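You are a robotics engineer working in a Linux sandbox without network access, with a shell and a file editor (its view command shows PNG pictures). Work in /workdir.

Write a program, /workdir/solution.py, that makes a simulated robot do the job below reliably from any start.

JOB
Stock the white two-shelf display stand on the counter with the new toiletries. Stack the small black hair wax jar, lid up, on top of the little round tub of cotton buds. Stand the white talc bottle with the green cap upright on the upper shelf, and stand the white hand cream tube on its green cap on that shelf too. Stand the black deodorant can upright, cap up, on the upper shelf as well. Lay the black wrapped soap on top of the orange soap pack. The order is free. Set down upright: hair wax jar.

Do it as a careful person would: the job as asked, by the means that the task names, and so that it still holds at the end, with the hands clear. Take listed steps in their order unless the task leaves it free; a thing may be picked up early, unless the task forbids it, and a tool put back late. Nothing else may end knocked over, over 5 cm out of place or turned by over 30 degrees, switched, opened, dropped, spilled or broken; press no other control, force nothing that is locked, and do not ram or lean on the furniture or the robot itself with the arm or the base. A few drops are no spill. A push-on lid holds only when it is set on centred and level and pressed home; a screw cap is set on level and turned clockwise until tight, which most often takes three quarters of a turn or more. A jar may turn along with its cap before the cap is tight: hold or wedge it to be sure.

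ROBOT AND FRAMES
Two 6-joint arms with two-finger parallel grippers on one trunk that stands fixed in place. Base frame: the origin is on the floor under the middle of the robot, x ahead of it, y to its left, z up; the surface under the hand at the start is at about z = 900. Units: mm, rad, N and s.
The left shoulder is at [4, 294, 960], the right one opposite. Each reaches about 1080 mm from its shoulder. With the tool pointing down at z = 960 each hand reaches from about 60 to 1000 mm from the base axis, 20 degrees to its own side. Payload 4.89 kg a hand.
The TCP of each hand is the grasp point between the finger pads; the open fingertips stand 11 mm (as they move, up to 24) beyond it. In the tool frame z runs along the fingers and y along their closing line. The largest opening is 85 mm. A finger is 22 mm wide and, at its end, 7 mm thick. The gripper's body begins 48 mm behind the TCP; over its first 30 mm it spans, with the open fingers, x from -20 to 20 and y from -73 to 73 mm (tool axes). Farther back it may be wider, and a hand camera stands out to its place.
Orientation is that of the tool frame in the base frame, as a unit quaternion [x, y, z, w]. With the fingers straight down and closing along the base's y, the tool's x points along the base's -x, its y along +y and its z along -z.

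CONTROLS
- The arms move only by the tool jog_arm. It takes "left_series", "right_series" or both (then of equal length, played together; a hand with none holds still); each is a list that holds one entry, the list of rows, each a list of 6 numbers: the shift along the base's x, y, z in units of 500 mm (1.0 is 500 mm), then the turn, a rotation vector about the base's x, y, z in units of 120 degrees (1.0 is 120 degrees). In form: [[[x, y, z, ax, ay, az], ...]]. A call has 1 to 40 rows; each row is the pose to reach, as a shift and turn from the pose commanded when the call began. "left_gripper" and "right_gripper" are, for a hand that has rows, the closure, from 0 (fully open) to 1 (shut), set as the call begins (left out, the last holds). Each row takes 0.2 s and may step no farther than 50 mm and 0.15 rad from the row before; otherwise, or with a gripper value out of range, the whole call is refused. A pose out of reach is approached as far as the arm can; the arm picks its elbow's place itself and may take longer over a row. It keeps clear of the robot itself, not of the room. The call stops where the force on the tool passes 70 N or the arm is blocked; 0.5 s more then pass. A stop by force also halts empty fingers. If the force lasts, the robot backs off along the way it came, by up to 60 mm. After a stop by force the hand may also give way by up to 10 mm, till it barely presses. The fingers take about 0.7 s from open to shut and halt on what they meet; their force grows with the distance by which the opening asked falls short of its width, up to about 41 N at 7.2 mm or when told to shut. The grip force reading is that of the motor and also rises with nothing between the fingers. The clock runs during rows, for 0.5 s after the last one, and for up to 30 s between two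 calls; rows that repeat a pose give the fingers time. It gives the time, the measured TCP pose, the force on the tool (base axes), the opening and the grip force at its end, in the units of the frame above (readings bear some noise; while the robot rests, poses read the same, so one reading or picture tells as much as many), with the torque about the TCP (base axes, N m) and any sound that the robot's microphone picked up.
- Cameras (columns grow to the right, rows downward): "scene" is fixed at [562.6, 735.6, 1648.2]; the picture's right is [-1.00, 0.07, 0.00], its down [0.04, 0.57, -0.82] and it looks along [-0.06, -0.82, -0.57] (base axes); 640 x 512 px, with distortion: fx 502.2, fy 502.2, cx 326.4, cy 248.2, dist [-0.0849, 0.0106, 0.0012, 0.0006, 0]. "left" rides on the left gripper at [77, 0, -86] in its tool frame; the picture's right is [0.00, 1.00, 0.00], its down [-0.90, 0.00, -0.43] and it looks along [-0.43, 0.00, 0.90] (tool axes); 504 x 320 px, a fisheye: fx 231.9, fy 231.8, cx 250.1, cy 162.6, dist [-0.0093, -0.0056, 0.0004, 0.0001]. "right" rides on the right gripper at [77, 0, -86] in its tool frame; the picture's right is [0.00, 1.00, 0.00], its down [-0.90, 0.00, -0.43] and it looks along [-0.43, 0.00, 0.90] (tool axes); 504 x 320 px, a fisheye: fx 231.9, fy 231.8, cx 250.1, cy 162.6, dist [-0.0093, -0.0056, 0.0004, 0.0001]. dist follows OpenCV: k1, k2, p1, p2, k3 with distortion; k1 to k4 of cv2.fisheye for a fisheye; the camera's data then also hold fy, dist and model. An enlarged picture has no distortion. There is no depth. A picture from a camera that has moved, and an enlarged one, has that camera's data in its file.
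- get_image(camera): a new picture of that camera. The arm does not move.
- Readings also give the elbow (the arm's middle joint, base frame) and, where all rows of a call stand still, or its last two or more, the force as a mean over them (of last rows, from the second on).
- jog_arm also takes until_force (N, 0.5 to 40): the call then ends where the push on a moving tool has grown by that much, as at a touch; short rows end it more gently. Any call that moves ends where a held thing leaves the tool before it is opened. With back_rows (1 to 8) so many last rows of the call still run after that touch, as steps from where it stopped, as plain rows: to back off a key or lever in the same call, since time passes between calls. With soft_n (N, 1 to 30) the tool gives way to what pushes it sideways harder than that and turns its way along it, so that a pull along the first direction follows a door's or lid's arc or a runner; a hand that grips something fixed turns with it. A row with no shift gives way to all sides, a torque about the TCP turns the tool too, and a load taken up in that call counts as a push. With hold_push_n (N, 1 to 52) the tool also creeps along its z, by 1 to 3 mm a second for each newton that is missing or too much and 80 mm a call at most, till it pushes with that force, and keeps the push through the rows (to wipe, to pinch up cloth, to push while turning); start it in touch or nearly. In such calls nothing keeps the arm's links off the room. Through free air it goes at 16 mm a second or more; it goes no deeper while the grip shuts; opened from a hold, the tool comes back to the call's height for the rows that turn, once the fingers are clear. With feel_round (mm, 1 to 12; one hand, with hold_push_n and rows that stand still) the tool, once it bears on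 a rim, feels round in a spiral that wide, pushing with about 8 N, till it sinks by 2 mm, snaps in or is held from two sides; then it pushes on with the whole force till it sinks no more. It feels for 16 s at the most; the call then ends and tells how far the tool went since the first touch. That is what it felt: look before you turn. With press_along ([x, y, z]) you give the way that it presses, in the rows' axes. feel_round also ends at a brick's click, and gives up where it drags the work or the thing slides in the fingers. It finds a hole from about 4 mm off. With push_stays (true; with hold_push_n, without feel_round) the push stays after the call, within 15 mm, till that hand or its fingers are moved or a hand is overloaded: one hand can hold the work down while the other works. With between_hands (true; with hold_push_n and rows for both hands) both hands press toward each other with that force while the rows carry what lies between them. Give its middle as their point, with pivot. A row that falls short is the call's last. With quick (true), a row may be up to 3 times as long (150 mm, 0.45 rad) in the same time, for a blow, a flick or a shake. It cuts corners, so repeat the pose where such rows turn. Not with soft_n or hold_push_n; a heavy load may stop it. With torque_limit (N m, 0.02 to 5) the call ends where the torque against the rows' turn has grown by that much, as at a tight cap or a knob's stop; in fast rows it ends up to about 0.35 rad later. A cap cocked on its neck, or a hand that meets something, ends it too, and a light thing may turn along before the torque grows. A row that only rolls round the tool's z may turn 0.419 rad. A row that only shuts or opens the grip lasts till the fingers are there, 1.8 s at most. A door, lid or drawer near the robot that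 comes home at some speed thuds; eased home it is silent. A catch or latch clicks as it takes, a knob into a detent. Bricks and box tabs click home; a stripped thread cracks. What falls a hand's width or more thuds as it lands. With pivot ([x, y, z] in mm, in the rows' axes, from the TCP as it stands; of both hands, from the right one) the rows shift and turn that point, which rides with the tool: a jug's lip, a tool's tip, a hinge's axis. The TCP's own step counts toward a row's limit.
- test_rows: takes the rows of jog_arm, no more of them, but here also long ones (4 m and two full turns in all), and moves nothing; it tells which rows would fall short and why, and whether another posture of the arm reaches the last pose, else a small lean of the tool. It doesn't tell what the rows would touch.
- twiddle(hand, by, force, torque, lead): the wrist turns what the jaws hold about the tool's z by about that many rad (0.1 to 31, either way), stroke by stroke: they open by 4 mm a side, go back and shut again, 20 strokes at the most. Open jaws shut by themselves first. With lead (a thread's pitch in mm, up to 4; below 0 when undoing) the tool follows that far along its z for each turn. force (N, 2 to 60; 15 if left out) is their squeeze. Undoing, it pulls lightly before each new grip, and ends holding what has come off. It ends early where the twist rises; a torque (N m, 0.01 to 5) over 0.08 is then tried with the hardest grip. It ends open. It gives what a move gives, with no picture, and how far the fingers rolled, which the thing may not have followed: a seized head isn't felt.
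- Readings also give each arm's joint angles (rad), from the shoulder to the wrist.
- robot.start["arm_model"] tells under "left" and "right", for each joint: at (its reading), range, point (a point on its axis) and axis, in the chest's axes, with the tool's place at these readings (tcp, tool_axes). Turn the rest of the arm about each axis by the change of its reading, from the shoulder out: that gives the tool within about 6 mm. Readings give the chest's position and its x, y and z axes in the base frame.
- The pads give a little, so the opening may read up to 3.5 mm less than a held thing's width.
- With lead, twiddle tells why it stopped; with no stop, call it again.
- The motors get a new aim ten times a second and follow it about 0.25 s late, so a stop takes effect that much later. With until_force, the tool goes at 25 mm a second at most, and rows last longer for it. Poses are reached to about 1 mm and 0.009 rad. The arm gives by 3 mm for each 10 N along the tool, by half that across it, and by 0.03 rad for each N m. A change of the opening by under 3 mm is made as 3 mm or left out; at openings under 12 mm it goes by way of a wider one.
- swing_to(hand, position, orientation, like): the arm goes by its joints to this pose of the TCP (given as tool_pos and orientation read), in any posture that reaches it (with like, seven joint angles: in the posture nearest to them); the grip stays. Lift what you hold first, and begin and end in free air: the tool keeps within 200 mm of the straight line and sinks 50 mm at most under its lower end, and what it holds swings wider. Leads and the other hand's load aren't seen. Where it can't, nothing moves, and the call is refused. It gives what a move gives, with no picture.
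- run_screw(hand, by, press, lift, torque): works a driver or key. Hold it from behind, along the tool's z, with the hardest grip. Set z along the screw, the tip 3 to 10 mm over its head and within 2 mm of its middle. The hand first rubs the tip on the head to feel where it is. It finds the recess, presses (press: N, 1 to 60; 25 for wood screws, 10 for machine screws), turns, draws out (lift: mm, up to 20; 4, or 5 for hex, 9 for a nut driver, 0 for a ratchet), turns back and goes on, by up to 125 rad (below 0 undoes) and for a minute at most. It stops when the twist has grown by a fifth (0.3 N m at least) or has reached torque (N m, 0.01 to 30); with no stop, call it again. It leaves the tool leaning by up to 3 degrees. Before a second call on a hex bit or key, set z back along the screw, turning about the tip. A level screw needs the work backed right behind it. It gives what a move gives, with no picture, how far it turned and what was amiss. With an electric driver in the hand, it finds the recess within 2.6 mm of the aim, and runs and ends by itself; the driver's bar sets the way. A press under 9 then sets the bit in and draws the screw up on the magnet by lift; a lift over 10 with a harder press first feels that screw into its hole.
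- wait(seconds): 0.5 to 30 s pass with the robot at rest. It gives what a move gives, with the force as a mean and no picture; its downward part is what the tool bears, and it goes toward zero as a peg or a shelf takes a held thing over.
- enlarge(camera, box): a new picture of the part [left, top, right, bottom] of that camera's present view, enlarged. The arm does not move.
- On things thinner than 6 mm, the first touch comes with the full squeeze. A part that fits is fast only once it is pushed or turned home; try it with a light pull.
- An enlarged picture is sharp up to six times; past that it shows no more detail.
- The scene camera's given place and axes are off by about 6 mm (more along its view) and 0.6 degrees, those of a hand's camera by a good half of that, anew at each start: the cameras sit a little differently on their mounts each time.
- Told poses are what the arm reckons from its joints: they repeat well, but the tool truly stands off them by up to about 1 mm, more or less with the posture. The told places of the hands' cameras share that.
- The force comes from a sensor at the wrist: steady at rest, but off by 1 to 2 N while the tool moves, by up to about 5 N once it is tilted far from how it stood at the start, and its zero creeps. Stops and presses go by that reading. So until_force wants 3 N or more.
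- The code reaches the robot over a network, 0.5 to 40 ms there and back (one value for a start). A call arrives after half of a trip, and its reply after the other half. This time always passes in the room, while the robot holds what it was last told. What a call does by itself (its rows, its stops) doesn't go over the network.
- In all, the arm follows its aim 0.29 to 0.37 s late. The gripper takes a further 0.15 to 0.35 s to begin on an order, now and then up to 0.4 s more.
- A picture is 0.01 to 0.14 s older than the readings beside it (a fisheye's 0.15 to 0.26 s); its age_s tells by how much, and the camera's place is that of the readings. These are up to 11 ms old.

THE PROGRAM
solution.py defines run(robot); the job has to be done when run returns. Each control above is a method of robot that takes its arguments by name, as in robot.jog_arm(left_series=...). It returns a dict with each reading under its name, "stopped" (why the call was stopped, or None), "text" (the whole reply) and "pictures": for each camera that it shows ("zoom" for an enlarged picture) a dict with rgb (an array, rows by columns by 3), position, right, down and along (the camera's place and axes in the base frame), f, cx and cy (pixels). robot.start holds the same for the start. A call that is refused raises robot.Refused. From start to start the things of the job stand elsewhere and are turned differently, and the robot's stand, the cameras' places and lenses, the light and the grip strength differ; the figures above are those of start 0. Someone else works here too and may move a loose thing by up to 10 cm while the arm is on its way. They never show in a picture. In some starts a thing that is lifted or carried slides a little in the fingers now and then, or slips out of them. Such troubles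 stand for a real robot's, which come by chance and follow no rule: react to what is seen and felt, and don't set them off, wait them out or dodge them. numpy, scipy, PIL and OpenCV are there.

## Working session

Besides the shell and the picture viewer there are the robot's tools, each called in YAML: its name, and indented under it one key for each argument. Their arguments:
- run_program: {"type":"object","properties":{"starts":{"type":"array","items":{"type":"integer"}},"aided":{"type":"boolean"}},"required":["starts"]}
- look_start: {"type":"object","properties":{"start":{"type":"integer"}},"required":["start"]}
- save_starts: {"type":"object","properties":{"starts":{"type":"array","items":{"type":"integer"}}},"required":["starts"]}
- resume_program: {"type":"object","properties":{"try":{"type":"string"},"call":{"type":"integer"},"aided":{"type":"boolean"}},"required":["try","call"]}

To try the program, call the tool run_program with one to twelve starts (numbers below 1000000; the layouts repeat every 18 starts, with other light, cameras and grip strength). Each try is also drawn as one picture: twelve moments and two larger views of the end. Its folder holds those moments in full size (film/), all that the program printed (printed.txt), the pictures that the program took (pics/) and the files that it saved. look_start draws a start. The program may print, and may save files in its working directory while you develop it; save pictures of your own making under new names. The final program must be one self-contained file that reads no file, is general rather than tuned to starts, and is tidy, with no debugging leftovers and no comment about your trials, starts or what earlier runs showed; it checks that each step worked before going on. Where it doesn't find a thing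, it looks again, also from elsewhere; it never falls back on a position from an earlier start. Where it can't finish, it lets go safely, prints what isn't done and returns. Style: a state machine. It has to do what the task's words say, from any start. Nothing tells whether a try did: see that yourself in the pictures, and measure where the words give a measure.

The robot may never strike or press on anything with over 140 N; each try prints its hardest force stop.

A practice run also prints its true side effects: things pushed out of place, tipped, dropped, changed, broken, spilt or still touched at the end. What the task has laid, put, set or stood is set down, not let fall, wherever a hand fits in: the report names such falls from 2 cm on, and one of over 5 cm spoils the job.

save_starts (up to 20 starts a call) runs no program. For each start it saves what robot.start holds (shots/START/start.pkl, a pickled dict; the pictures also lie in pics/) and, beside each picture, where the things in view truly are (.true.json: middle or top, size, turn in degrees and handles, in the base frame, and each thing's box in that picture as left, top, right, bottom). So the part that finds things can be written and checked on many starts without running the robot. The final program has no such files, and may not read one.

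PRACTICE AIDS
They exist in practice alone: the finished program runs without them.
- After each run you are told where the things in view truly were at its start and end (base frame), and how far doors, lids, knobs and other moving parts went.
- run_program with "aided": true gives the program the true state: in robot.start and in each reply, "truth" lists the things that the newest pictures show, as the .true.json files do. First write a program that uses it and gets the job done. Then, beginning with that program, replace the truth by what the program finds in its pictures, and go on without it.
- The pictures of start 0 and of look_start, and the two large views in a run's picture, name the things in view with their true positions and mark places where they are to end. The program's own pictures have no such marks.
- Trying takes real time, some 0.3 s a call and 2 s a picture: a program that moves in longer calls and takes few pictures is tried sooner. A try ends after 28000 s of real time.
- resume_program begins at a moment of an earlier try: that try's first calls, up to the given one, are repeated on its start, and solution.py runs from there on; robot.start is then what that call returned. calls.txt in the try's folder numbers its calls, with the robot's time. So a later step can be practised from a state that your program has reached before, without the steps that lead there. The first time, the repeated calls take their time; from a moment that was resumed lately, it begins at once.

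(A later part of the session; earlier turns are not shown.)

```bash
cd /workdir && ls -la . src dev runs | head -100
```

```text
.:
total 76
drwxr-xr-x  9 agent agent  4096 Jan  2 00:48 .
drwxr-xr-x 22 root  root   4096 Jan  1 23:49 ..
drwxr-xr-x  2 agent agent  4096 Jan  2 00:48 __pycache__
drwxr-xr-x  3 agent agent  4096 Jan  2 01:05 dev
drwxr-xr-x  2 agent agent  4096 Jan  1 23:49 pics
-rw-r--r--  1 agent agent 31102 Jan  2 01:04 prog.py
drwxr-xr-x 18 agent agent  4096 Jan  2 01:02 runs
drwxr-xr-x 20 agent agent  4096 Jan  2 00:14 shots
-rw-r--r--  1 agent agent  1068 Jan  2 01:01 solution.py
drwxr-xr-x  2 agent agent  4096 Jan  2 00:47 src
drwxr-xr-x  3 agent agent  4096 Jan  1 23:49 start0

dev:
total 48
drwxr-xr-x 3 agent agent 4096 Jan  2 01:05 .
drwxr-xr-x 9 agent agent 4096 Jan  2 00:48 ..
drwxr-xr-x 2 agent agent 4096 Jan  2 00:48 __pycache__
-rw-r--r-- 1 agent agent 6790 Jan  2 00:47 aided.py
-rw-r--r-- 1 agent agent  120 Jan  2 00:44 build.py
-rw-r--r-- 1 agent agent  589 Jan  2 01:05 data.py
-rw-r--r-- 1 agent agent  773 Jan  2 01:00 ev.py
-rw-r--r-- 1 agent agent  419 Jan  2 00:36 mont.py
-rw-r--r-- 1 agent agent  913 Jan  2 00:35 mv.py
-rw-r--r-- 1 agent agent 1969 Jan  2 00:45 plantest.py
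-rw-r--r-- 1 agent agent 1984 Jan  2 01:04 plantest2.py

runs:
total 72
drwxr-xr-x 18 agent agent 4096 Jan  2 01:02 .
drwxr-xr-x  9 agent agent 4096 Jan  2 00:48 ..
drwxr-xr-x  4 agent agent 4096 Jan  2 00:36 002_start7
drwxr-xr-x  4 agent agent 4096 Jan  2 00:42 003_start10
drwxr-xr-x  4 agent agent 4096 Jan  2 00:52 004_start1
drwxr-xr-x  4 agent agent 4096 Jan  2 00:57 005_start18
drwxr-xr-x  4 agent agent 4096 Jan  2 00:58 005_start20
drwxr-xr-x  4 agent agent 4096 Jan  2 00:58 005_start21
drwxr-xr-x  4 agent agent 4096 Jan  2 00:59 005_start22
drwxr-xr-x  4 agent agent 4096 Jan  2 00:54 005_start23
drwxr-xr-x  4 agent agent 4096 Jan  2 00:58 005_start24
drwxr-xr-x  4 agent agent 4096 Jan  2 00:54 005_start27
drwxr-xr-x  4 agent agent 4096 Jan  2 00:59 005_start29
drwxr-xr-x  4 agent agent 4096 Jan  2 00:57 005_start30
drwxr-xr-x  4 agent agent 4096 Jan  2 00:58 005_start32
drwxr-xr-x  4 agent agent 4096 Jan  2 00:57 005_start33
drwxr-xr-x  4 agent agent 4096 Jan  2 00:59 005_start35
drwxr-xr-x  4 agent agent 4096 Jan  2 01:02 006_start29

src:
total 52
drwxr-xr-x 2 agent agent  4096 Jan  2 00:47 .
drwxr-xr-x 9 agent agent  4096 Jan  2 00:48 ..
-rw-r--r-- 1 agent agent  2288 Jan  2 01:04 a_geometry.py
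-rw-r--r-- 1 agent agent  5499 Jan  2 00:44 b_things.py
-rw-r--r-- 1 agent agent  6382 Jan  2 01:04 c_arms.py
-rw-r--r-- 1 agent agent 13131 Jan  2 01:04 d_planning.py
-rw-r--r-- 1 agent agent   260 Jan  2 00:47 e_vision.py
-rw-r--r-- 1 agent agent  3542 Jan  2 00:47 g_body.py
```

```bash
cd /workdir && cat src/a_geometry.py src/b_things.py src/c_arms.py
```

```text
"""Stocks the two-shelf display stand: a state machine over model-based vision and grasp planning."""
import heapq
import itertools
from dataclasses import dataclass, field

import cv2
import numpy as np
from scipy.spatial.transform import Rotation

HANDS = ("left", "right")
COUNTER_Z = 900.0
UP = np.array([0.0, 0.0, 1.0])


# ---------------------------------------------------------------- poses (4 x 4, mm and degrees)

def frame(position=(0, 0, 0), rotation=None):
    pose = np.eye(4)
    pose[:3, 3] = position
    if rotation is not None:
        pose[:3, :3] = rotation
    return pose


def turn(axis, degrees):
    return frame(rotation=Rotation.from_euler(axis, degrees, degrees=True).as_matrix())


def shifted(pose, by):
    moved = np.array(pose)
    moved[..., :3, 3] += by
    return moved


def apply(pose, points):
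    """Points (n x 3) taken through one pose or through a stack of poses."""
    return points @ np.swapaxes(pose[..., :3, :3], -1, -2) + pose[..., None, :3, 3]


def tool_pose(position, heading=0.0, tilt=0.0):
    """Fingers raised by `tilt` from straight down towards `heading`, their closing line level."""
    return frame(position) @ turn("z", heading) @ turn("y", 180.0 - tilt)


def heading_of(vector):
    return float(np.degrees(np.arctan2(vector[1], vector[0])))


def lean_of(pose):
    return float(np.degrees(np.arccos(np.clip(pose[2, 2], -1, 1))))


def difference(start, end):
    """The shift and the rotation vector that lead from one pose to another, in base axes."""
    return end[:3, 3] - start[:3, 3], Rotation.from_matrix(end[:3, :3] @ start[:3, :3].T).as_rotvec()


def interpolate(waypoints, step, angle=0.1):
    """Poses along straight legs through the waypoints, the first one left out."""
    poses = []
    for start, end in zip(waypoints, waypoints[1:]):
        shift, rotvec = difference(start, end)
        count = int(max(1, np.ceil(np.linalg.norm(shift) / step), np.ceil(np.linalg.norm(rotvec) / angle)))
        shares = np.arange(1, count + 1)[:, None] / count
        leg = np.tile(np.eye(4), (count, 1, 1))
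        leg[:, :3, :3] = Rotation.from_rotvec(shares * rotvec).as_matrix() @ start[:3, :3]
        leg[:, :3, 3] = start[:3, 3] + shares * shift
        poses.append(leg)
    return np.concatenate(poses)


# ---------------------------------------------------------------- the things and their shapes

@dataclass(frozen=True, eq=False)
class Kind:
    """A thing's shape in its own frame: origin under its middle, z up, x along its longer side.

    Each part is convex: a stack of rounded rectangles (z, half x, half y, corner radius).
    """
    name: str
    parts: tuple
    colours: tuple = ()     # (from z, to z, colour classes)
    rests: tuple = ()       # the ways in which it can lie, standing first
    symmetry: int = 180     # it looks the same after this turn about z; 0 for round things

    @property
    def height(self):
        return self.parts[-1][-1][0] if len(self.parts[-1]) else 0

    def section(self, z):
        """Half x, half y and corner radius at a height."""
        rings = np.array(sorted(ring for part in self.parts for ring in part))
        return [float(np.interp(z, rings[:, 0], rings[:, k])) for k in (1, 2, 3)]


def disc(z, radius):
    return z, radius, radius, radius


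def ring_points(ring, count):
    z, a, b, radius = ring
    angle = (np.arange(count) + 0.5) * 2 * np.pi / count
    cos, sin = np.cos(angle), np.sin(angle)
    return np.c_[np.sign(cos) * (a - radius) + radius * cos, np.sign(sin) * (b - radius) + radius * sin,
                 np.full(count, z)]


def lying(height, roll=0.0, rise=0.0):
    """Rests on its side with its own z towards +x, its foot's middle at `height`."""
    return frame((0, 0, height)) @ turn("y", 90.0 - rise) @ turn("z", roll)


STANDING = np.eye(4)

TALC = Kind("talc bottle",
            (((0, 31, 19.5, 12), (4, 35, 23.5, 15), (122, 35, 23.5, 15), (130, 31, 22, 15), disc(140, 18)),
             (disc(141, 22), disc(166, 22))),
            rests=(STANDING, lying(23.5, 90)))
TUBE = Kind("hand cream tube",
            ((disc(0, 19), disc(21, 19)),
             (disc(21, 19.5), (50, 20.5, 19, 19), (75, 23, 14.5, 14.5)),
             ((75, 23, 14.5, 14.5), (116, 29, 2, 2), (140, 31, 1, 1))),
            rests=(STANDING, lying(19.5, 90)))
JAR = Kind("hair wax jar",
           ((disc(0, 21), disc(3, 23.5), disc(30, 23.5), disc(38, 19)), (disc(42, 21.5), disc(58, 21.5))),
           rests=(STANDING, lying(23.5, 0, -2)), symmetry=0)
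CAN = Kind("deodorant can",
           ((disc(0, 23), disc(3, 24.5), disc(128, 24.5)),),
           rests=(STANDING, lying(24.5)), symmetry=0)
SOAP = Kind("wrapped soap",
            (((16, 56, 32, 1), (18, 56, 32, 1)),
             ((0, 41, 26, 5), (7, 47, 31, 8), (27, 47, 31, 8), (34, 41, 26, 5))),
            rests=(STANDING,))
PACK = Kind("orange soap pack",
            (((16, 50, 27.5, 1), (18, 50, 27.5, 1)),
             ((0, 35, 21, 5), (7, 41, 26.5, 8), (27, 41, 26.5, 8), (34, 35, 21, 5))),
            rests=(STANDING,))
TUB = Kind("cotton bud tub",
           ((disc(0, 25), disc(3, 27.5), disc(58, 27.5), disc(66, 23)), (disc(69, 26), disc(85, 26))),
           rests=(STANDING,), symmetry=0)
JUICE = Kind("juice bottle",
             (((0, 37, 37, 18), (165, 37, 37, 18), disc(205, 19)), (disc(219, 20.5), disc(236, 20.5))),
             rests=(STANDING,), symmetry=90)
SODA = Kind("soda can", ((disc(0, 33), disc(122, 33)),), rests=(STANDING,), symmetry=0)


def board(x, y, z):
    """A box between the given bounds, as (pose, parts)."""
    half = (x[1] - x[0]) / 2, (y[1] - y[0]) / 2, 0.0
    return frame((np.mean(x), np.mean(y), 0)), (((z[0], *half), (z[1], *half)),)


# The stand's frame: origin under the middle of its base, x towards its back.
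LOWER_SHELF, UPPER_SHELF, STAND_TOP = 12.0, 274.0, 400.0
SHELF_FRONT, SHELF_BACK, SHELF_SIDE = -60.0, 88.0, 288.0
STAND_BOARDS = (board((-100, 100), (-300, 300), (0, LOWER_SHELF)),
                board((SHELF_FRONT, SHELF_BACK), (-SHELF_SIDE, SHELF_SIDE), (UPPER_SHELF - 12, UPPER_SHELF)),
                board((SHELF_FRONT, 100), (SHELF_SIDE, 300), (0, STAND_TOP)),
                board((SHELF_FRONT, 100), (-300, -SHELF_SIDE), (0, STAND_TOP)),
                board((SHELF_BACK, 100), (-300, 300), (0, STAND_TOP)))
WALL = board((140, 400), (-2000, 2000), (-900, 2000))
COUNTER = board((200, 1500), (-2000, 2000), (0, COUNTER_Z))
TRUNK = (board((-150, 170), (-520, 520), (0, 800)), board((-125, -45), (-40, 40), (0, 2000)))


class Obstacle:
    """A placed shape, widened by the doubt about its place."""

    def __init__(self, pose, parts, doubt=0.0):
        self.inverse = np.linalg.inv(pose)
        self.parts = [np.array(part, float) for part in parts]
        self.doubt = doubt

    def distance(self, points):
        x, y, z = np.moveaxis(points @ self.inverse[:3, :3].T + self.inverse[:3, 3], -1, 0)
        nearest = np.inf
        for rings in self.parts:
            a, b, radius = (np.interp(z, rings[:, 0], rings[:, k]) for k in (1, 2, 3))
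            across = corner_distance(np.abs(x) - a + radius, np.abs(y) - b + radius) - radius
            nearest = np.minimum(nearest, corner_distance(across, np.maximum(rings[0, 0] - z, z - rings[-1, 0])))
        return nearest - self.doubt


def corner_distance(u, v):
    return np.where((u > 0) & (v > 0), np.hypot(u, v), np.maximum(u, v))


def skin(kind):
    """Points spread over a thing's surface."""
    points = []
    for part in kind.parts:
        for z in np.linspace(part[0][0], part[-1][0], 2 + int((part[-1][0] - part[0][0]) / 30)):
            rings = np.array(part, float)
            points.append(ring_points([z] + [np.interp(z, rings[:, 0], rings[:, k]) for k in (1, 2, 3)], 8))
    return np.concatenate(points)


# ---------------------------------------------------------------- the arms as spheres

MAX_GAP = 85.0


def hand_spheres(gap):
    """Rows of (x, y, z, radius, wished clearance) in the tool frame, at a finger opening."""
    side = gap / 2
    tip = 11.0 + np.sqrt(57.0 ** 2 - (side - 5.0) ** 2) - 43.0
    rows = [(x, s * (side + 3.5), tip - back, 3.5, 6) for x in (-7.5, 7.5) for s in (-1, 1) for back in (3.5, 19, 34)]
    for s in (-1, 1):
        rows += [(0, s * (side + 10), tip - 27, 9, 8), (0, s * (side + 14), tip - 46, 13, 8),
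                 (0, s * (0.6 * side + 30), -62, 18, 10), (0, s * 38, -84, 22, 10)]
        rows += [(x, s * 18, -57, 9, 6) for x in (-11, 11)]
        rows += [(-48, s * 10, z, 14, 10) for z in (-92, -118)]
    rows += [(x, 0, -57, 9, 6) for x in (-11, 11)]
    rows += [(83, 0, -98, 23, 10), (55, 0, -108, 10, 10)]
    rows += [(0, 0, -112, 40, 10)] + [(0, 0, z, 43, 20) for z in (-145, -180, -215, -250, -268)]
    return np.array(rows, float)


class Arm:
    """Closed-form kinematics of one arm in its elbow-up posture, from the robot's own model."""

    def __init__(self, start, hand):
        model = start["arm_model"][hand]
        point = np.array(model["point"]) + start["chest position"]
        axis = np.array(model["axis"])
        tcp = np.array(model["tcp"]) + start["chest position"]
        self.hand = hand
        self.side = 1.0 if hand == "left" else -1.0
        self.base = point[0]
        self.upper = np.linalg.norm(np.cross(point[3] - point[1], axis[1]))
        self.fore = np.linalg.norm(np.cross(point[4] - point[3], axis[1]))
        self.offset = abs((point[6] - point[0]) @ axis[1])
        self.link = abs((point[6] - point[5]) @ axis[5])
        self.tool = abs((tcp - point[5]) @ axis[6])

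    def posture(self, poses):
        """For a stack of tool poses: ease (1 well inside the joints' limits, under 0 outside them),
        the tool's roll, and the ends and radius of each link."""
        along = poses[:, :3, 2]
        wrist = poses[:, :3, 3] - self.tool * along
        out = wrist - self.base
        radial = np.maximum(np.hypot(out[:, 0], out[:, 1]), self.offset + 1)
        pan = np.arctan2(out[:, 1], out[:, 0]) + self.side * np.arcsin(self.offset / radial)
        ahead = np.c_[np.cos(pan), np.sin(pan), 0 * pan]
        normal = np.c_[-np.sin(pan), np.cos(pan), 0 * pan]
        link = np.cross(along, normal)
        square = np.linalg.norm(link, axis=1)
        link /= np.maximum(square, 1e-6)[:, None]
        knuckle = wrist - self.link * link
        far, high = np.sum((knuckle - self.base) * ahead, axis=1), knuckle[:, 2] - self.base[2]
        reach = np.hypot(far, high)
        spread = (reach ** 2 + self.upper ** 2 - self.fore ** 2) / (2 * reach * self.upper)
        lift = np.arctan2(high, far) + np.arccos(np.clip(spread, -1, 1))
        elbow = self.base + self.upper * (np.cos(lift)[:, None] * ahead + np.sin(lift)[:, None] * UP)
        across = poses[:, :3, 0]
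        roll = np.arctan2(np.sum(np.cross(-link, across) * along, axis=1), -np.sum(link * across, axis=1))
        ease = np.min([(self.upper + self.fore - 6 - reach) / 30, (reach - 170) / 80, (far - 20) / 80,
                       (square - 0.25) / 0.25, (3.02 - np.abs(roll)) / 0.2, (radial - 170) / 60,
                       (1.9 - np.abs(pan)) / 0.3, (np.sum(link * ahead, axis=1) + 0.6) / 0.4], axis=0)
        inward = -self.side * normal
        links = [(self.base + 135 * inward, elbow + 135 * inward, 58), (elbow + 150 * inward, elbow, 62),
                 (elbow, knuckle - 127 * inward, 44), (knuckle - 147 * inward, knuckle, 43), (knuckle, wrist, 43)]
        return ease, roll, links

    def spheres(self, poses, gap):
        """Centres (poses x spheres x 3), radii and wished clearances of the hand and the links."""
        own = hand_spheres(gap)
        centres, radii, wishes = [apply(poses, own[:, :3])], [own[:, 3]], [own[:, 4]]
        for (start, end, radius), count in zip(self.posture(poses)[2], (7, 3, 10, 5, 3)):
            shares = np.linspace(0, 1, count)[None, :, None]
            centres.append(start[:, None] + shares * (end - start)[:, None])
            radii.append(np.full(count, radius))
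            wishes.append(np.full(count, 30.0))
        return np.concatenate(centres, axis=1), np.concatenate(radii), np.concatenate(wishes)

    def obstacles(self, pose):
        """The resting arm, for the other one to keep clear of."""
        links = [(start[0], end[0], radius) for start, end, radius in self.posture(pose[None])[2]]
        links.append((*apply(pose, np.array([[0, 0, -230.0], [0, 0, -50.0]])), 80))
        return [rod(start, end, radius) for start, end, radius in links]

    def comfort(self, poses, gap, obstacles, load=None):
        """For each pose, the tightest clearance as a share of the wished one; under 0 it collides."""
        poses = poses.reshape(-1, 4, 4)
        result = self.posture(poses)[0]
        live = np.flatnonzero(result > 0)
        if not len(live):
            return result
        centres, radii, wishes = self.spheres(poses[live], gap)
        hand = len(hand_spheres(gap))
        if load is not None:
            centres = np.concatenate([apply(poses[live], load), centres], axis=1)
            radii, wishes = np.r_[np.zeros(len(load)), radii], np.r_[np.full(len(load), 10.0), wishes]
            hand += len(load)
        room = np.min([obstacle.distance(centres) for obstacle in obstacles], axis=0)
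        for start, end, radius in self.posture(poses[live])[2][:3] + [(self.base - 200 * UP, self.base, 80)]:
            room[:, :hand] = np.minimum(room[:, :hand], segment_distance(centres[:, :hand], start, end) - radius - 35)
        result[live] = np.minimum(result[live], np.min((room - radii) / wishes, axis=1))
        return result


def rod(start, end, radius):
    length = np.linalg.norm(end - start)
    rotation = Rotation.align_vectors([(end - start) / length], [UP])[0].as_matrix()
    return Obstacle(frame(start, rotation), ((disc(-radius, radius), disc(length + radius, radius)),))


def segment_distance(points, start, end):
    start, span = np.atleast_2d(start)[:, None], np.atleast_2d(end - start)[:, None]
    share = np.clip(np.sum((points - start) * span, axis=-1) / np.sum(span * span, axis=-1), 0, 1)
    return np.linalg.norm(points - start - share[..., None] * span, axis=-1)
```

```bash
cd /workdir && cat src/d_planning.py src/e_vision.py src/g_body.py
```

```text
# ---------------------------------------------------------------- planning

LEAST_COMFORT = 0.35


@dataclass(frozen=True, eq=False)
class Task:
    """Where a thing goes and how it may be held; the grips are given in the thing's own frame."""
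    kind: Kind
    wording: str
    headings: tuple         # (heading of the fingers, cost)
    tilts: tuple            # best first, as are the heights and the setbacks
    heights: tuple
    setbacks: tuple
    onto: Kind = None       # None: onto the upper shelf
    slot: float = 0.0       # the wished place along the upper shelf


ANY_HEADING = tuple((heading, 0.0) for heading in range(0, 360, 15))
TASKS = (
    Task(TALC, "talc bottle upright on the upper shelf", ((0, 0), (180, 0), (90, 0.3), (270, 0.3)),
         (60, 70, 50, 80, 90), (100, 112, 88), (7, 12), slot=-180),
    Task(TUBE, "hand cream tube on its cap on the upper shelf", ((90, 0), (270, 0), (0, 0.1), (180, 0.1)),
         (50, 55, 45, 62, 70, 80, 90), (52, 60, 46), (3, 8, 12), slot=-60),
    Task(CAN, "deodorant can upright on the upper shelf", ANY_HEADING,
         (70, 62, 80, 90, 55), (68, 78, 58), (6, 9, 12), slot=70),
    Task(JAR, "hair wax jar on the cotton bud tub", ANY_HEADING,
         (40, 45, 35, 50, 62, 75), (32, 36, 26), (2, 6, 10), onto=TUB),
    Task(SOAP, "wrapped soap on the orange soap pack", ((0, 0), (180, 0)),
         (32, 38, 26, 44), (26, 28), (2, 10), onto=PACK),
)
ORDER = {task.kind: task for task in TASKS}


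@dataclass
class Grip:
    hand: str
    inside: np.ndarray      # the tool's pose in the thing's frame
    width: float
    cost: float

    @property
    def opening(self):
        return min(MAX_GAP, self.width + 32)

    def resembles(self, other):
        return self.hand == other.hand and np.linalg.norm(difference(self.inside, other.inside)[1]) < 0.3


@dataclass
class Placing:
    entry: list             # tool poses from free air to just above the place
    tool: np.ndarray        # the tool's pose when the thing rests
    exit: list
    merit: float


@dataclass
class World:
    stand: np.ndarray = None
    things: dict = field(default_factory=dict)

    def obstacles(self, without=()):
        found = [Obstacle(*COUNTER)] + [Obstacle(*part) for part in TRUNK]
        if self.stand is not None:
            found.append(Obstacle(self.stand @ STAND_BOARDS[0][0], STAND_BOARDS[0][1]))
            found += [Obstacle(self.stand @ pose, parts, 3.0) for pose, parts in (*STAND_BOARDS[1:], WALL)]
        return found + [Obstacle(pose, kind.parts, 5.0) for kind, pose in self.things.items() if kind not in without]


def backed(pose, back, up=0.0, aside=0.0):
    """A tool pose moved level against its heading, upwards and to its left."""
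    left = pose[:3, 1] * [1, 1, 0] / max(np.hypot(*pose[:2, 1]), 1e-6)
    return shifted(pose, up * UP + aside * left - back * np.cross(left, UP))


def withdrawn(pose, by):
    return shifted(pose, -by * pose[..., :3, 2])


def load_points(kind, inside):
    return apply(np.linalg.inv(inside), skin(kind))


class Planner:
    """Chooses grips, places and routes that keep the arms and their loads clear of everything known."""
    STANDOFF = 90.0
    LIFT = 30.0
    HOVER = 28.0

    def __init__(self, arms, world, tool_of):
        self.arms, self.world, self.tool_of = arms, world, tool_of
        self.random = np.random.default_rng(0)

    def obstacles(self, hand, without=(), other_parked=False):
        other = HANDS[1 - HANDS.index(hand)]
        resting = self.arms[other].obstacles(parked(other) if other_parked else self.tool_of(other))
        return self.world.obstacles(without) + resting

    def grips(self, task, hand):
        """The task's grips that the hand can take on the thing where it is, with their merit, best first."""
        kind, pose, arm = task.kind, self.world.things[task.kind], self.arms[hand]
        others, own = self.obstacles(hand, (kind,), other_parked=True), [Obstacle(pose, kind.parts)]
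        groups = {}
        for (heading, cost), *ranked in itertools.product(task.headings, enumerate(task.tilts),
                                                          enumerate(task.heights), enumerate(task.setbacks)):
            ranks, (tilt, height, setback) = zip(*ranked)
            inside = turn("z", heading) @ tool_pose((-setback, 0, height), 0, tilt)
            width = 2 * kind.section(height - 8)[0 if heading % 180 == 90 else 1]
            groups.setdefault(round(width), []).append(Grip(hand, inside, width, cost + 0.025 * sum(ranks)))
        found = []
        for group in groups.values():
            tools = pose @ np.array([grip.inside for grip in group])
            width, opening = group[0].width, group[0].opening
            comfort = np.where(tools[:, 2, 2] < -0.15, 1.0, -1.0)
            checks = [(tools, width + 10, others), (tools, opening, others + own),
                      (shifted(tools, self.LIFT * UP), width, others)]
            checks += [(withdrawn(tools, share * self.STANDOFF), opening, others + own) for share in (1, 0.6, 0.3)]
            for poses, gap, obstacles in checks:
                live = comfort > LEAST_COMFORT
                comfort[live] = np.minimum(comfort[live], arm.comfort(poses[live], gap, obstacles))
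            slant = np.abs(tools[:, 2, 1])
            roll = np.abs(arm.posture(tools)[1])
            found += [(value - grip.cost - 0.6 * side - 0.04 * twist, grip)
                      for value, grip, side, twist in zip(comfort, group, slant, roll) if value > LEAST_COMFORT]
        return sorted(found, key=lambda item: -item[0])

    def goals(self, task, grip):
        """Resting poses for the thing that would fulfil the task, each with its cost."""
        level = self.world.stand @ turn("z", -heading_of(np.cross(grip.inside[:3, 1], UP)))
        if task.onto is None:
            return [(frame(apply(self.world.stand, np.array([[x, y, UPPER_SHELF]]))[0], level[:3, :3]) @ turn("z", yaw),
                     0.003 * abs(y - task.slot) + 0.002 * abs(yaw) + 0.005 * (10 - x))
                    for x in (10, -10) for y in np.arange(-220, 221, 20) for yaw in (0, -15, 15, -30, 30)]
        base = self.world.things[task.onto]
        top = base[:3, 3] + task.onto.height * UP
        if task.onto.symmetry == 0:
            return [(frame(top, level[:3, :3]) @ turn("z", yaw), 0.002 * abs(yaw)) for yaw in range(-50, 51, 10)]
        return [(frame(top) @ turn("z", heading_of(base[:3, 0]) + flip + yaw), 0.015 * abs(yaw))
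                for flip in (0, 180) for yaw in (0, -8, 8, -16, 16, -30, 30, -50, 50)]

    def placing(self, task, grip, goals=None):
        """The best way to set the held thing down and get the hand clear, or None."""
        kind, arm = task.kind, self.arms[grip.hand]
        others, load = self.obstacles(grip.hand, (kind,), other_parked=True), load_points(kind, grip.inside)
        goals = goals or self.goals(task, grip)
        tools = np.array([goal for goal, _ in goals]) @ grip.inside
        comfort = np.minimum(1.0, arm.comfort(shifted(tools, self.HOVER * UP), grip.width, others, load))
        apart = self.obstacles(grip.hand, (kind, task.onto), other_parked=True)
        live = comfort > LEAST_COMFORT
        comfort[live] = np.minimum(comfort[live], arm.comfort(tools[live], grip.opening, apart))
        merits = np.where(comfort > LEAST_COMFORT, comfort - [cost for _, cost in goals], -np.inf)
        best = None
        for k in np.argsort(-merits)[:8]:
            if merits[k] == -np.inf or (best and best.merit >= merits[k]):
                break
            tool, hover = tools[k], shifted(tools[k], self.HOVER * UP)
            placed = apart + [Obstacle(goals[k][0], kind.parts)]
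            entries = [[backed(hover, 130, up, aside), hover] for up, aside in ((15, 0), (15, 50), (15, -50), (70, 0))]
            exits = [[withdrawn(tool, 110)], [backed(tool, 15, 20), backed(tool, 130, 35)]]
            way_in, entry = max(((min(1.0, self.along(arm, way, grip.width, others, load)), way) for way in entries),
                                key=lambda item: item[0])
            way_out, exit_ = max(((min(1.0, self.along(arm, [tool] + way, grip.opening, placed)), way) for way in exits),
                                 key=lambda item: item[0])
            worst = min(comfort[k], way_in, way_out)
            if worst > LEAST_COMFORT and (best is None or worst - goals[k][1] > best.merit):
                best = Placing(entry, tool, exit_, worst - goals[k][1])
        return best

    def choose(self, task, refused=()):
        """The grip that is best both for taking the thing and for setting it down, or None."""
        offers = sorted((offer for hand in HANDS for offer in self.grips(task, hand)
                         if not any(offer[1].resembles(other) for other in refused)), key=lambda item: -item[0])
        best, best_total, known = None, -np.inf, {}
        for merit, grip in offers:
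            if merit + 1.0 <= best_total or len(known) > 40:
                break
            alike = (grip.hand, round(grip.width), *np.round([*grip.inside[2, 2:], np.hypot(*grip.inside[:2, 3])], 2))
            if alike not in known:
                known[alike] = self.placing(task, grip)
            if known[alike] and merit + known[alike].merit > best_total:
                best, best_total = grip, merit + known[alike].merit + 0.05
        return best

    @staticmethod
    def along(arm, waypoints, gap, obstacles, load=None):
        """The least comfort on the legs through the waypoints."""
        poses = interpolate(waypoints, 14.0, 0.06)
        ease, roll, _ = arm.posture(np.concatenate([waypoints[0][None], poses]))
        if ease[1:].min() <= 0 or np.abs(np.diff(roll)).max() > 0.6:
            return -10.0
        return float(arm.comfort(poses, gap, obstacles, load).min())

    def route(self, hand, start, goal, gap, obstacles, load=None):
        """Waypoints from the start (left out) to the goal, or None. A load is kept low where it can be."""
        arm = self.arms[hand]
        nodes = np.array([start, goal, *self.vias(start, goal, load is None)])
        comfort = arm.comfort(nodes, gap, obstacles, load)
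        places, turns = nodes[:, :3, 3], nodes[:, :3, :3]
        level = np.linalg.norm(places[:, None, :2] - places[:, :2], axis=2)
        rise = np.abs(places[:, None, 2] - places[:, 2])
        angle = np.arccos(np.clip((np.einsum("aij,bij->ab", turns, turns) - 1) / 2, -1, 1))
        height = (places[:, None, 2] + places[:, 2]) / 2 - places[:, 2].min()
        cost = 60 + 120 * angle + (np.hypot(level, rise) if load is None else level * (1 + height / 100) + rise)
        legs = {}
        for wished, budget in ((1.2, 60), (0.7, 150), (LEAST_COMFORT, 400)):
            usable = comfort >= wished
            usable[1] = True
            queue, parents = [(0.0, 0.0, 0, None)], {}
            while queue and len(legs) < budget:
                _, spent, node, parent = heapq.heappop(queue)
                if node in parents:
                    continue
                if parent is not None:
                    if (parent, node) not in legs:
                        legs[parent, node] = self.along(arm, nodes[[parent, node]], gap, obstacles, load)
                    if legs[parent, node] < min(wished, comfort[parent] - 0.1, comfort[node] - 0.1):
                        continue
                parents[node] = parent
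                if node == 1:
                    path = [1]
                    while parents[path[-1]] != 0:
                        path.append(parents[path[-1]])
                    return list(nodes[path[::-1]])
                for other in np.flatnonzero(usable):
                    total = spent + cost[node, other]
                    heapq.heappush(queue, (total + 1.5 * cost[other, 1] * (other != 1), total, int(other), node))
        return None

    def vias(self, start, goal, empty):
        """Poses that a route may pass: above, below and behind its ends, and scattered over the counter."""
        def raised(pose, z):
            return shifted(pose, (z - pose[2, 3]) * UP)

        low = min(start[2, 3], goal[2, 3])
        levels = [z for z in low + np.array([0, 50, 110, 180, 260, 350]) if z < 1450]
        poses = [raised(end, z) for end in (start, goal, backed(goal, 90), backed(start, 90)) for z in levels]
        poses += [shifted(pose, start[:3, 3] - goal[:3, 3]) for pose in (shifted(goal, z * UP) for z in (0, 100))]
        rotvec = difference(start, goal)[1]
        for _ in range(50):
            place = self.random.uniform((330, -500, low), (680, 500, max(1400, low)))
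            if empty:
                poses.append(tool_pose(place, self.random.uniform(-170, 170), self.random.choice([0, 25])))
            else:
                between = Rotation.from_rotvec(self.random.choice([0, 0.5, 1]) * rotvec).as_matrix() @ start[:3, :3]
                poses.append(frame(place) @ turn("z", self.random.uniform(-120, 120)) @ frame(rotation=between))
        return poses


def parked(hand):
    side = 1 if hand == "left" else -1
    return tool_pose((300, side * 620, 1380), side * 20, 10)


def camera_pose(picture):
    return frame(picture["position"], np.array([picture["right"], picture["down"], picture["along"]], float).T)


class View:
    def __init__(self, name, picture, centres, radii):
        self.raw = (name, picture, centres, radii)


# ---------------------------------------------------------------- the robot

class Body:
    """The robot's controls in terms of poses, with the newest readings."""

    def __init__(self, robot):
        self.robot, self.reading = robot, robot.start
        self.arms = {hand: Arm(robot.start, hand) for hand in HANDS}
        self.cameras = robot.start["pictures"]
        self.mounts = {hand: np.linalg.inv(self.tool(hand)) @ camera_pose(self.cameras[hand]) for hand in HANDS}

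    def tool(self, hand):
        return frame(self.reading[f"{hand}_tool_pos"], Rotation.from_quat(self.reading[f"{hand}_orientation"]).as_matrix())

    def gap(self, hand):
        return float(self.reading[f"{hand}_finger_gap"])

    def force(self, hand):
        return np.array(self.reading[f"{hand}_force"], float)

    def play(self, hand, poses, opening=None, **options):
        """Runs through the poses, one a row; returns why it was stopped, or None."""
        if opening is not None:
            options[f"{hand}_gripper"] = float(np.clip(1 - opening / MAX_GAP, 0, 1))
        for first in range(0, len(poses), 40):
            now = self.tool(hand)
            rows = [np.r_[shift / 500, rotvec / np.radians(120)].tolist()
                    for shift, rotvec in (difference(now, pose) for pose in poses[first:first + 40])]
            self.reading = self.robot.jog_arm(**{f"{hand}_series": [rows]}, **options)
            if self.reading["stopped"]:
                return self.reading["stopped"]
        return None

    def move(self, hand, waypoints, step=40.0, opening=None):
        """Moves through the waypoints and comes to rest at the last."""
        poses = list(interpolate([self.tool(hand), *waypoints], step, min(0.13, step / 300)))
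        return self.play(hand, poses + poses[-1:] * 2, opening)

    def set_fingers(self, hand, opening):
        return self.play(hand, [self.tool(hand)] * 6, opening)

    def lower_to_touch(self, hand, depth, force=3.0):
        """Goes slowly straight down; returns why it was stopped, or None if nothing was met."""
        now = self.tool(hand)
        return self.play(hand, interpolate([now, shifted(now, -depth * UP)], 1.5), until_force=force)

    def rest(self, seconds=0.5):
        self.reading = self.robot.wait(seconds=seconds)

    def camera(self, name):
        return camera_pose(self.cameras[name]) if name == "scene" else self.tool(name) @ self.mounts[name]

    def picture(self, name, points):
        """An enlarged view of the given points, or None if they are outside the camera's picture."""
        lens = self.cameras[name]
        local = apply(np.linalg.inv(self.camera(name)), points)
        radial = np.maximum(np.hypot(local[:, 0], local[:, 1]), 1e-6)
        angle = np.minimum(np.arctan2(radial, local[:, 2]), 1.0)
        pixels = local[:, :2] / radial[:, None] * lens["f"] * (angle if name in HANDS else np.tan(angle))[:, None]
        pixels += [lens["cx"], lens["cy"]]
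        size = lens["rgb"].shape[1::-1]
        low, high = np.clip(pixels.min(axis=0) - 4, 0, size), np.clip(pixels.max(axis=0) + 4, 0, size)
        if (high - low).min() < 20:
            return None
        reply = self.robot.enlarge(camera=name, box=[int(value) for value in (*low, *high)])
        spheres = [self.arms[hand].spheres(self.tool(hand)[None], self.gap(hand)) for hand in HANDS]
        return View(name, reply["pictures"]["zoom"], np.concatenate([centres[0] for centres, _, _ in spheres]),
                    np.concatenate([radii for _, radii, _ in spheres]))
```

```bash
cd /workdir && cat dev/aided.py dev/data.py dev/build.py dev/ev.py; cat solution.py
```

```text
"""first, truth-driven version; records views with truth"""
import sys,pickle; sys.path[:0]=['/workdir']
from prog import *
NAMES={TALC:'talc bottle',TUBE:'hand cream tube',JAR:'hair wax jar',CAN:'deodorant can',SOAP:'wrapped soap',PACK:'laundry soap pack',TUB:'cotton bud tub'}
class Spy:
    def __init__(s,r): s.r=r; s.start=r.start; s.Refused=r.Refused; s.T={}; s.n=0; s.note(r.start,'start'); s.held=None
    def note(s,rep,what):
        for t in rep.get('truth') or []:
            o=s.T.get(t['name']); s.T[t['name']]=t
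            if o and 'centre' in t and t['name'] in NAMES.values() and t['name']!=s.held and (np.abs(np.subtract(o['centre'],t['centre'])).max()>2 or abs(o['tilt']-t['tilt'])>2):
                print(f"   !! call {s.n} {what} t={rep.get('time')} {t['name']} {o['centre']} y{o['yaw']} t{o['tilt']} -> {t['centre']} y{t['yaw']} t{t['tilt']}  L{rep.get('left_tool_pos')} R{rep.get('right_tool_pos')}")
        if rep.get('stopped'): print('   stop:',s.n,rep['stopped'])
        for l in rep['text'].split('\n'):
            if any(w in l for w in('sound','short','heard','thud')): print('   text:',s.n,l)
    def __getattr__(s,n):
        def f(**k):
            s.n+=1; rep=getattr(s.r,n)(**k); s.note(rep,n); return rep
        return f
def true_pose(T,kind):
    t=T[NAMES[kind]]; c=np.array(t['centre'])
    if kind is CAN and t['tilt']>45:
        d=np.array(T['deodorant cap']['centre'])-c if 'deodorant cap' in T else np.array([1.,0,0]); 
        return frame((c[0],c[1],900))@turn('z',heading_of(d))@frame((-58,0,0))@lying(24.5)
    if t['tilt']>20: return None
    return frame((*c[:2],t['foot_top_z'][0]))@turn('z',t['yaw']+(90 if kind in(SOAP,PACK) else 0))
def box_points(x,y,z): return np.array(list(itertools.product(x,y,z)),float)
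def around(kind,pose,m):
    P=apply(pose,skin(kind)); return np.concatenate([P+d for d in np.r_[np.eye(3),-np.eye(3)]*m])
def run(robot):
    spy=Spy(robot); B=Body(spy); W=World(); P=Planner(B.arms,W,B.tool); rec=[]
    def shot(tag,cam,pts):
        v=B.picture(cam,pts)
        if v: rec.append(dict(tag=tag,raw=v.raw,truth=dict(spy.T),tools={h:B.tool(h) for h in HANDS},gaps={h:B.gap(h) for h in HANDS}))
    def sync():
        x,y,_=spy.T['upper display shelf']['top']; W.stand=frame((x-16,y,900))
        W.things.setdefault(JUICE,frame((x-256,y+360,900))@turn('z',-100)); W.things.setdefault(SODA,frame((x-296,y+445,900)))
        for k in NAMES:
            p=true_pose(spy.T,k)
            if p is not None: W.things[k]=p
    def go(hand,goal,opening=None,without=(),load=None,step=40):
        r=P.route(hand,B.tool(hand),goal,max(opening or 0,B.gap(hand)),P.obstacles(hand,without),load)
        if r is None: print('NO ROUTE'); raise StopIteration
        return B.move(hand,r,step,opening)
    def show(kind,tag,hand):
        t=spy.T[NAMES[kind]]; loc=apply(np.linalg.inv(B.tool(hand)),np.array([t['centre']]))[0]
        print(f"  {tag:8s} t={B.reading['time']} gap {B.gap(hand)} gf {B.reading[hand+'_grasp_force']} F {B.force(hand)} in-tool {loc.round(0)} tilt {t['tilt']} yaw {t['yaw']} foot {t['foot_top_z'][0]}")
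    try:
        for h in HANDS: B.move(h,[tool_pose((365,B.arms[h].side*200,1310),0,12)])
        for h in HANDS:
            for ys in((-520,0,60),(-60,0,600)): shot('survey',h,box_points((330,560,800),ys,(900,1000)))
        for h in HANDS: B.move(h,[tool_pose((560,B.arms[h].side*200,1450),0,22)])
        for h in HANDS: shot('shelf',h,box_points((680,960),np.array((-200,0,200))+B.arms[h].side*150+50,(1174,1300)))
        for h in HANDS: B.move(h,[parked(h)])
        for ys in((-520,60),(-60,600)): shot('survey','scene',box_points((330,800),ys,(900,1050)))
        shot('shelf','scene',box_points((700,960),(-300,400),(1174,1300)))
        last=None
        for task in TASKS:
            k=task.kind
            for attempt in range(3):
                sync()
                if true_pose(spy.T,k) is None: print('lying',k.name); break
                g=P.choose(task)
                if g is None: print('no grip',k.name); break
                h=g.hand; print(k.name,h,'tilt',round(180-lean_of(g.inside)),'h',g.inside[2,3],'w',g.width)
                if last and last!=h: go(last,parked(last))
                last=h
                tool=W.things[k]@g.inside; before=W.things[k]
                go(h,withdrawn(tool,P.STANDOFF),g.opening); shot('aim '+k.name,h,around(k,before,30)); sync()
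                if np.linalg.norm(W.things[k][:3,3]-before[:3,3])>4: continue
                B.move(h,[tool],20); shot('between '+k.name,h,around(k,before,15)); sync(); show(k,'between',h)
                if np.linalg.norm(W.things[k][:3,3]-before[:3,3])>6: B.move(h,[withdrawn(tool,P.STANDOFF)]); continue
                spy.held=NAMES[k]
                B.set_fingers(h,0); shot('gripped '+k.name,h,around(k,before,15)); show(k,'gripped',h)
                held=lambda:B.tool(h)@np.linalg.inv(g.inside)
                B.move(h,[shifted(tool,P.LIFT*UP)],20); shot('lifted '+k.name,h,around(k,held(),15)); show(k,'lifted',h)
                pl=P.placing(task,g); load=load_points(k,g.inside)
                lost=lambda:B.gap(h)<g.width-15
                if not lost():
                    look=backed(pl.tool,90,120,60*B.arms[h].side*(-1)) if task.onto else pl.entry[0]
                    go(h,look,None,(k,),load,30); shot('carried '+k.name,h,around(k,held(),15)); show(k,'carried',h)
                    shot('carried '+k.name,'scene',around(k,held(),30))
                    if task.onto and not lost():
                        shot('target '+task.onto.name,h,around(task.onto,W.things[task.onto],40)); p=W.things[k]; sync(); W.things[k]=p; pl=P.placing(task,g); go(h,pl.entry[0],None,(k,),load,30)
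                if not lost():
                    B.move(h,pl.entry[1:],20); shot('hover '+k.name,h,around(k,held(),15)); show(k,'hover',h)
                if lost():
                    spy.held=None; B.rest(1); shot('lost '+k.name,'scene',box_points((330,960),(-500,500),(900,1250))); show(k,'lost',h)
                    sync(); B.set_fingers(h,85); go(h,tool_pose((365,B.arms[h].side*200,1310),0,12),None,(k,))
                    for ys in((-520,0,60),(-60,0,600)): shot('lost '+k.name,h,box_points((330,560,800),ys,(900,1000)))
                    continue
                B.lower_to_touch(h,P.HOVER+12); print('  touch at',(B.tool(h)[2,3]-pl.tool[2,3]).round(1)); show(k,'touch',h)
                B.set_fingers(h,g.opening); show(k,'open',h); spy.held=None
                B.move(h,pl.exit,20); sync(); shot('placed '+k.name,h,around(k,W.things[k],40)); show(k,'placed',h)
                break
        if last: go(last,parked(last))
        shot('end','scene',box_points((700,960),(-300,400),(900,1350)))
    finally:
        pickle.dump(rec,open('rec.pkl','wb'))
import sys,pickle,glob; sys.path[:0]=['/workdir','/workdir/dev']
import numpy as np,cv2
def recs(pat='00[45]_*'):
    for f in sorted(glob.glob(f'/workdir/runs/{pat}/rec.pkl')): yield f.split('/')[-2],pickle.load(open(f,'rb'))
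def sheet(ims,cols,size,out='/tmp/a.png'):
    M=np.zeros((size*((len(ims)+cols-1)//cols),size*cols,3),np.uint8)
    for k,im in enumerate(ims):
        s=size/max(im.shape[:2]); im=cv2.resize(im,None,fx=s,fy=s,interpolation=cv2.INTER_AREA)
        M[k//cols*size:k//cols*size+im.shape[0],k%cols*size:k%cols*size+im.shape[1]]=im
    cv2.imwrite(out,M[...,::-1])
import glob
open('/workdir/prog.py','w').write(''.join(open(f).read() for f in sorted(glob.glob('/workdir/src/*.py'))))
import sys,re,numpy as np
for d in sys.argv[1:]:
    print('==',d); prev=None; name=None
    for l in open(d+'/log.txt'):
        l=l.rstrip()
        if 'as much as was asked' in l: continue
        m=re.search(r'^  (\w+) +t=.*in-tool \[(.*?)\] tilt (\d+)',l)
        if m:
            v=np.array(m[2].split(),float)
            if m[1] in('gripped','lifted','carried','hover','touch','lost') and prev is not None and (np.abs(v-prev).max()>2.5 or (int(m[3]) not in(0,1,90))): print(name,'|',re.sub(r' +',' ',l)[:130],'was',prev)
            prev=v
        elif re.match(r'\w.* tilt \d+ h',l): name=l[:32]
        elif 'touch at' in l:
            if abs(float(l.split()[-1]))>2.5: print(name,l)
        elif not l.startswith(('  File','    ','Traceback')): print(l[:220])
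import sys,pickle; sys.path[:0]=['/workdir']
from prog import *
def run(robot):
    B=Body(robot); out=[]; rng=np.random.default_rng(0)
    B.move('left',[parked('left')])
    for it in range(8):
        p=np.array([rng.uniform(380,750),rng.uniform(-420,200),rng.uniform(1000,1300)]); p[2]=max(p[2],1150) 
        B.move('right',[tool_pose((500,-300,1300),0,0)])
        a=B.arms['right']
        for j in range(40):
            hd=rng.uniform(-150,200); t=rng.uniform(25,90); q=p+[0,0,-rng.uniform(0,200)]
            way=[B.tool('right'),tool_pose(q,hd/2,0),tool_pose(q,hd,0),tool_pose(q,hd,t)]
            ps=interpolate(way,100,.25)
            e,ro,_=a.posture(ps)
            if e.min()<=0 or np.abs(np.diff(ro)).max()>1.5: continue
            now=B.tool('right')
            rows=[np.r_[s/500,r/np.radians(120)].tolist() for s,r in (difference(now,x) for x in ps)]
            try: r=robot.test_rows(right_series=[rows]); out.append((ps,r['text']))
            except robot.Refused as x: out.append((ps,'REF '+str(x)))
    pickle.dump(out,open('tr.pkl','wb'))
```

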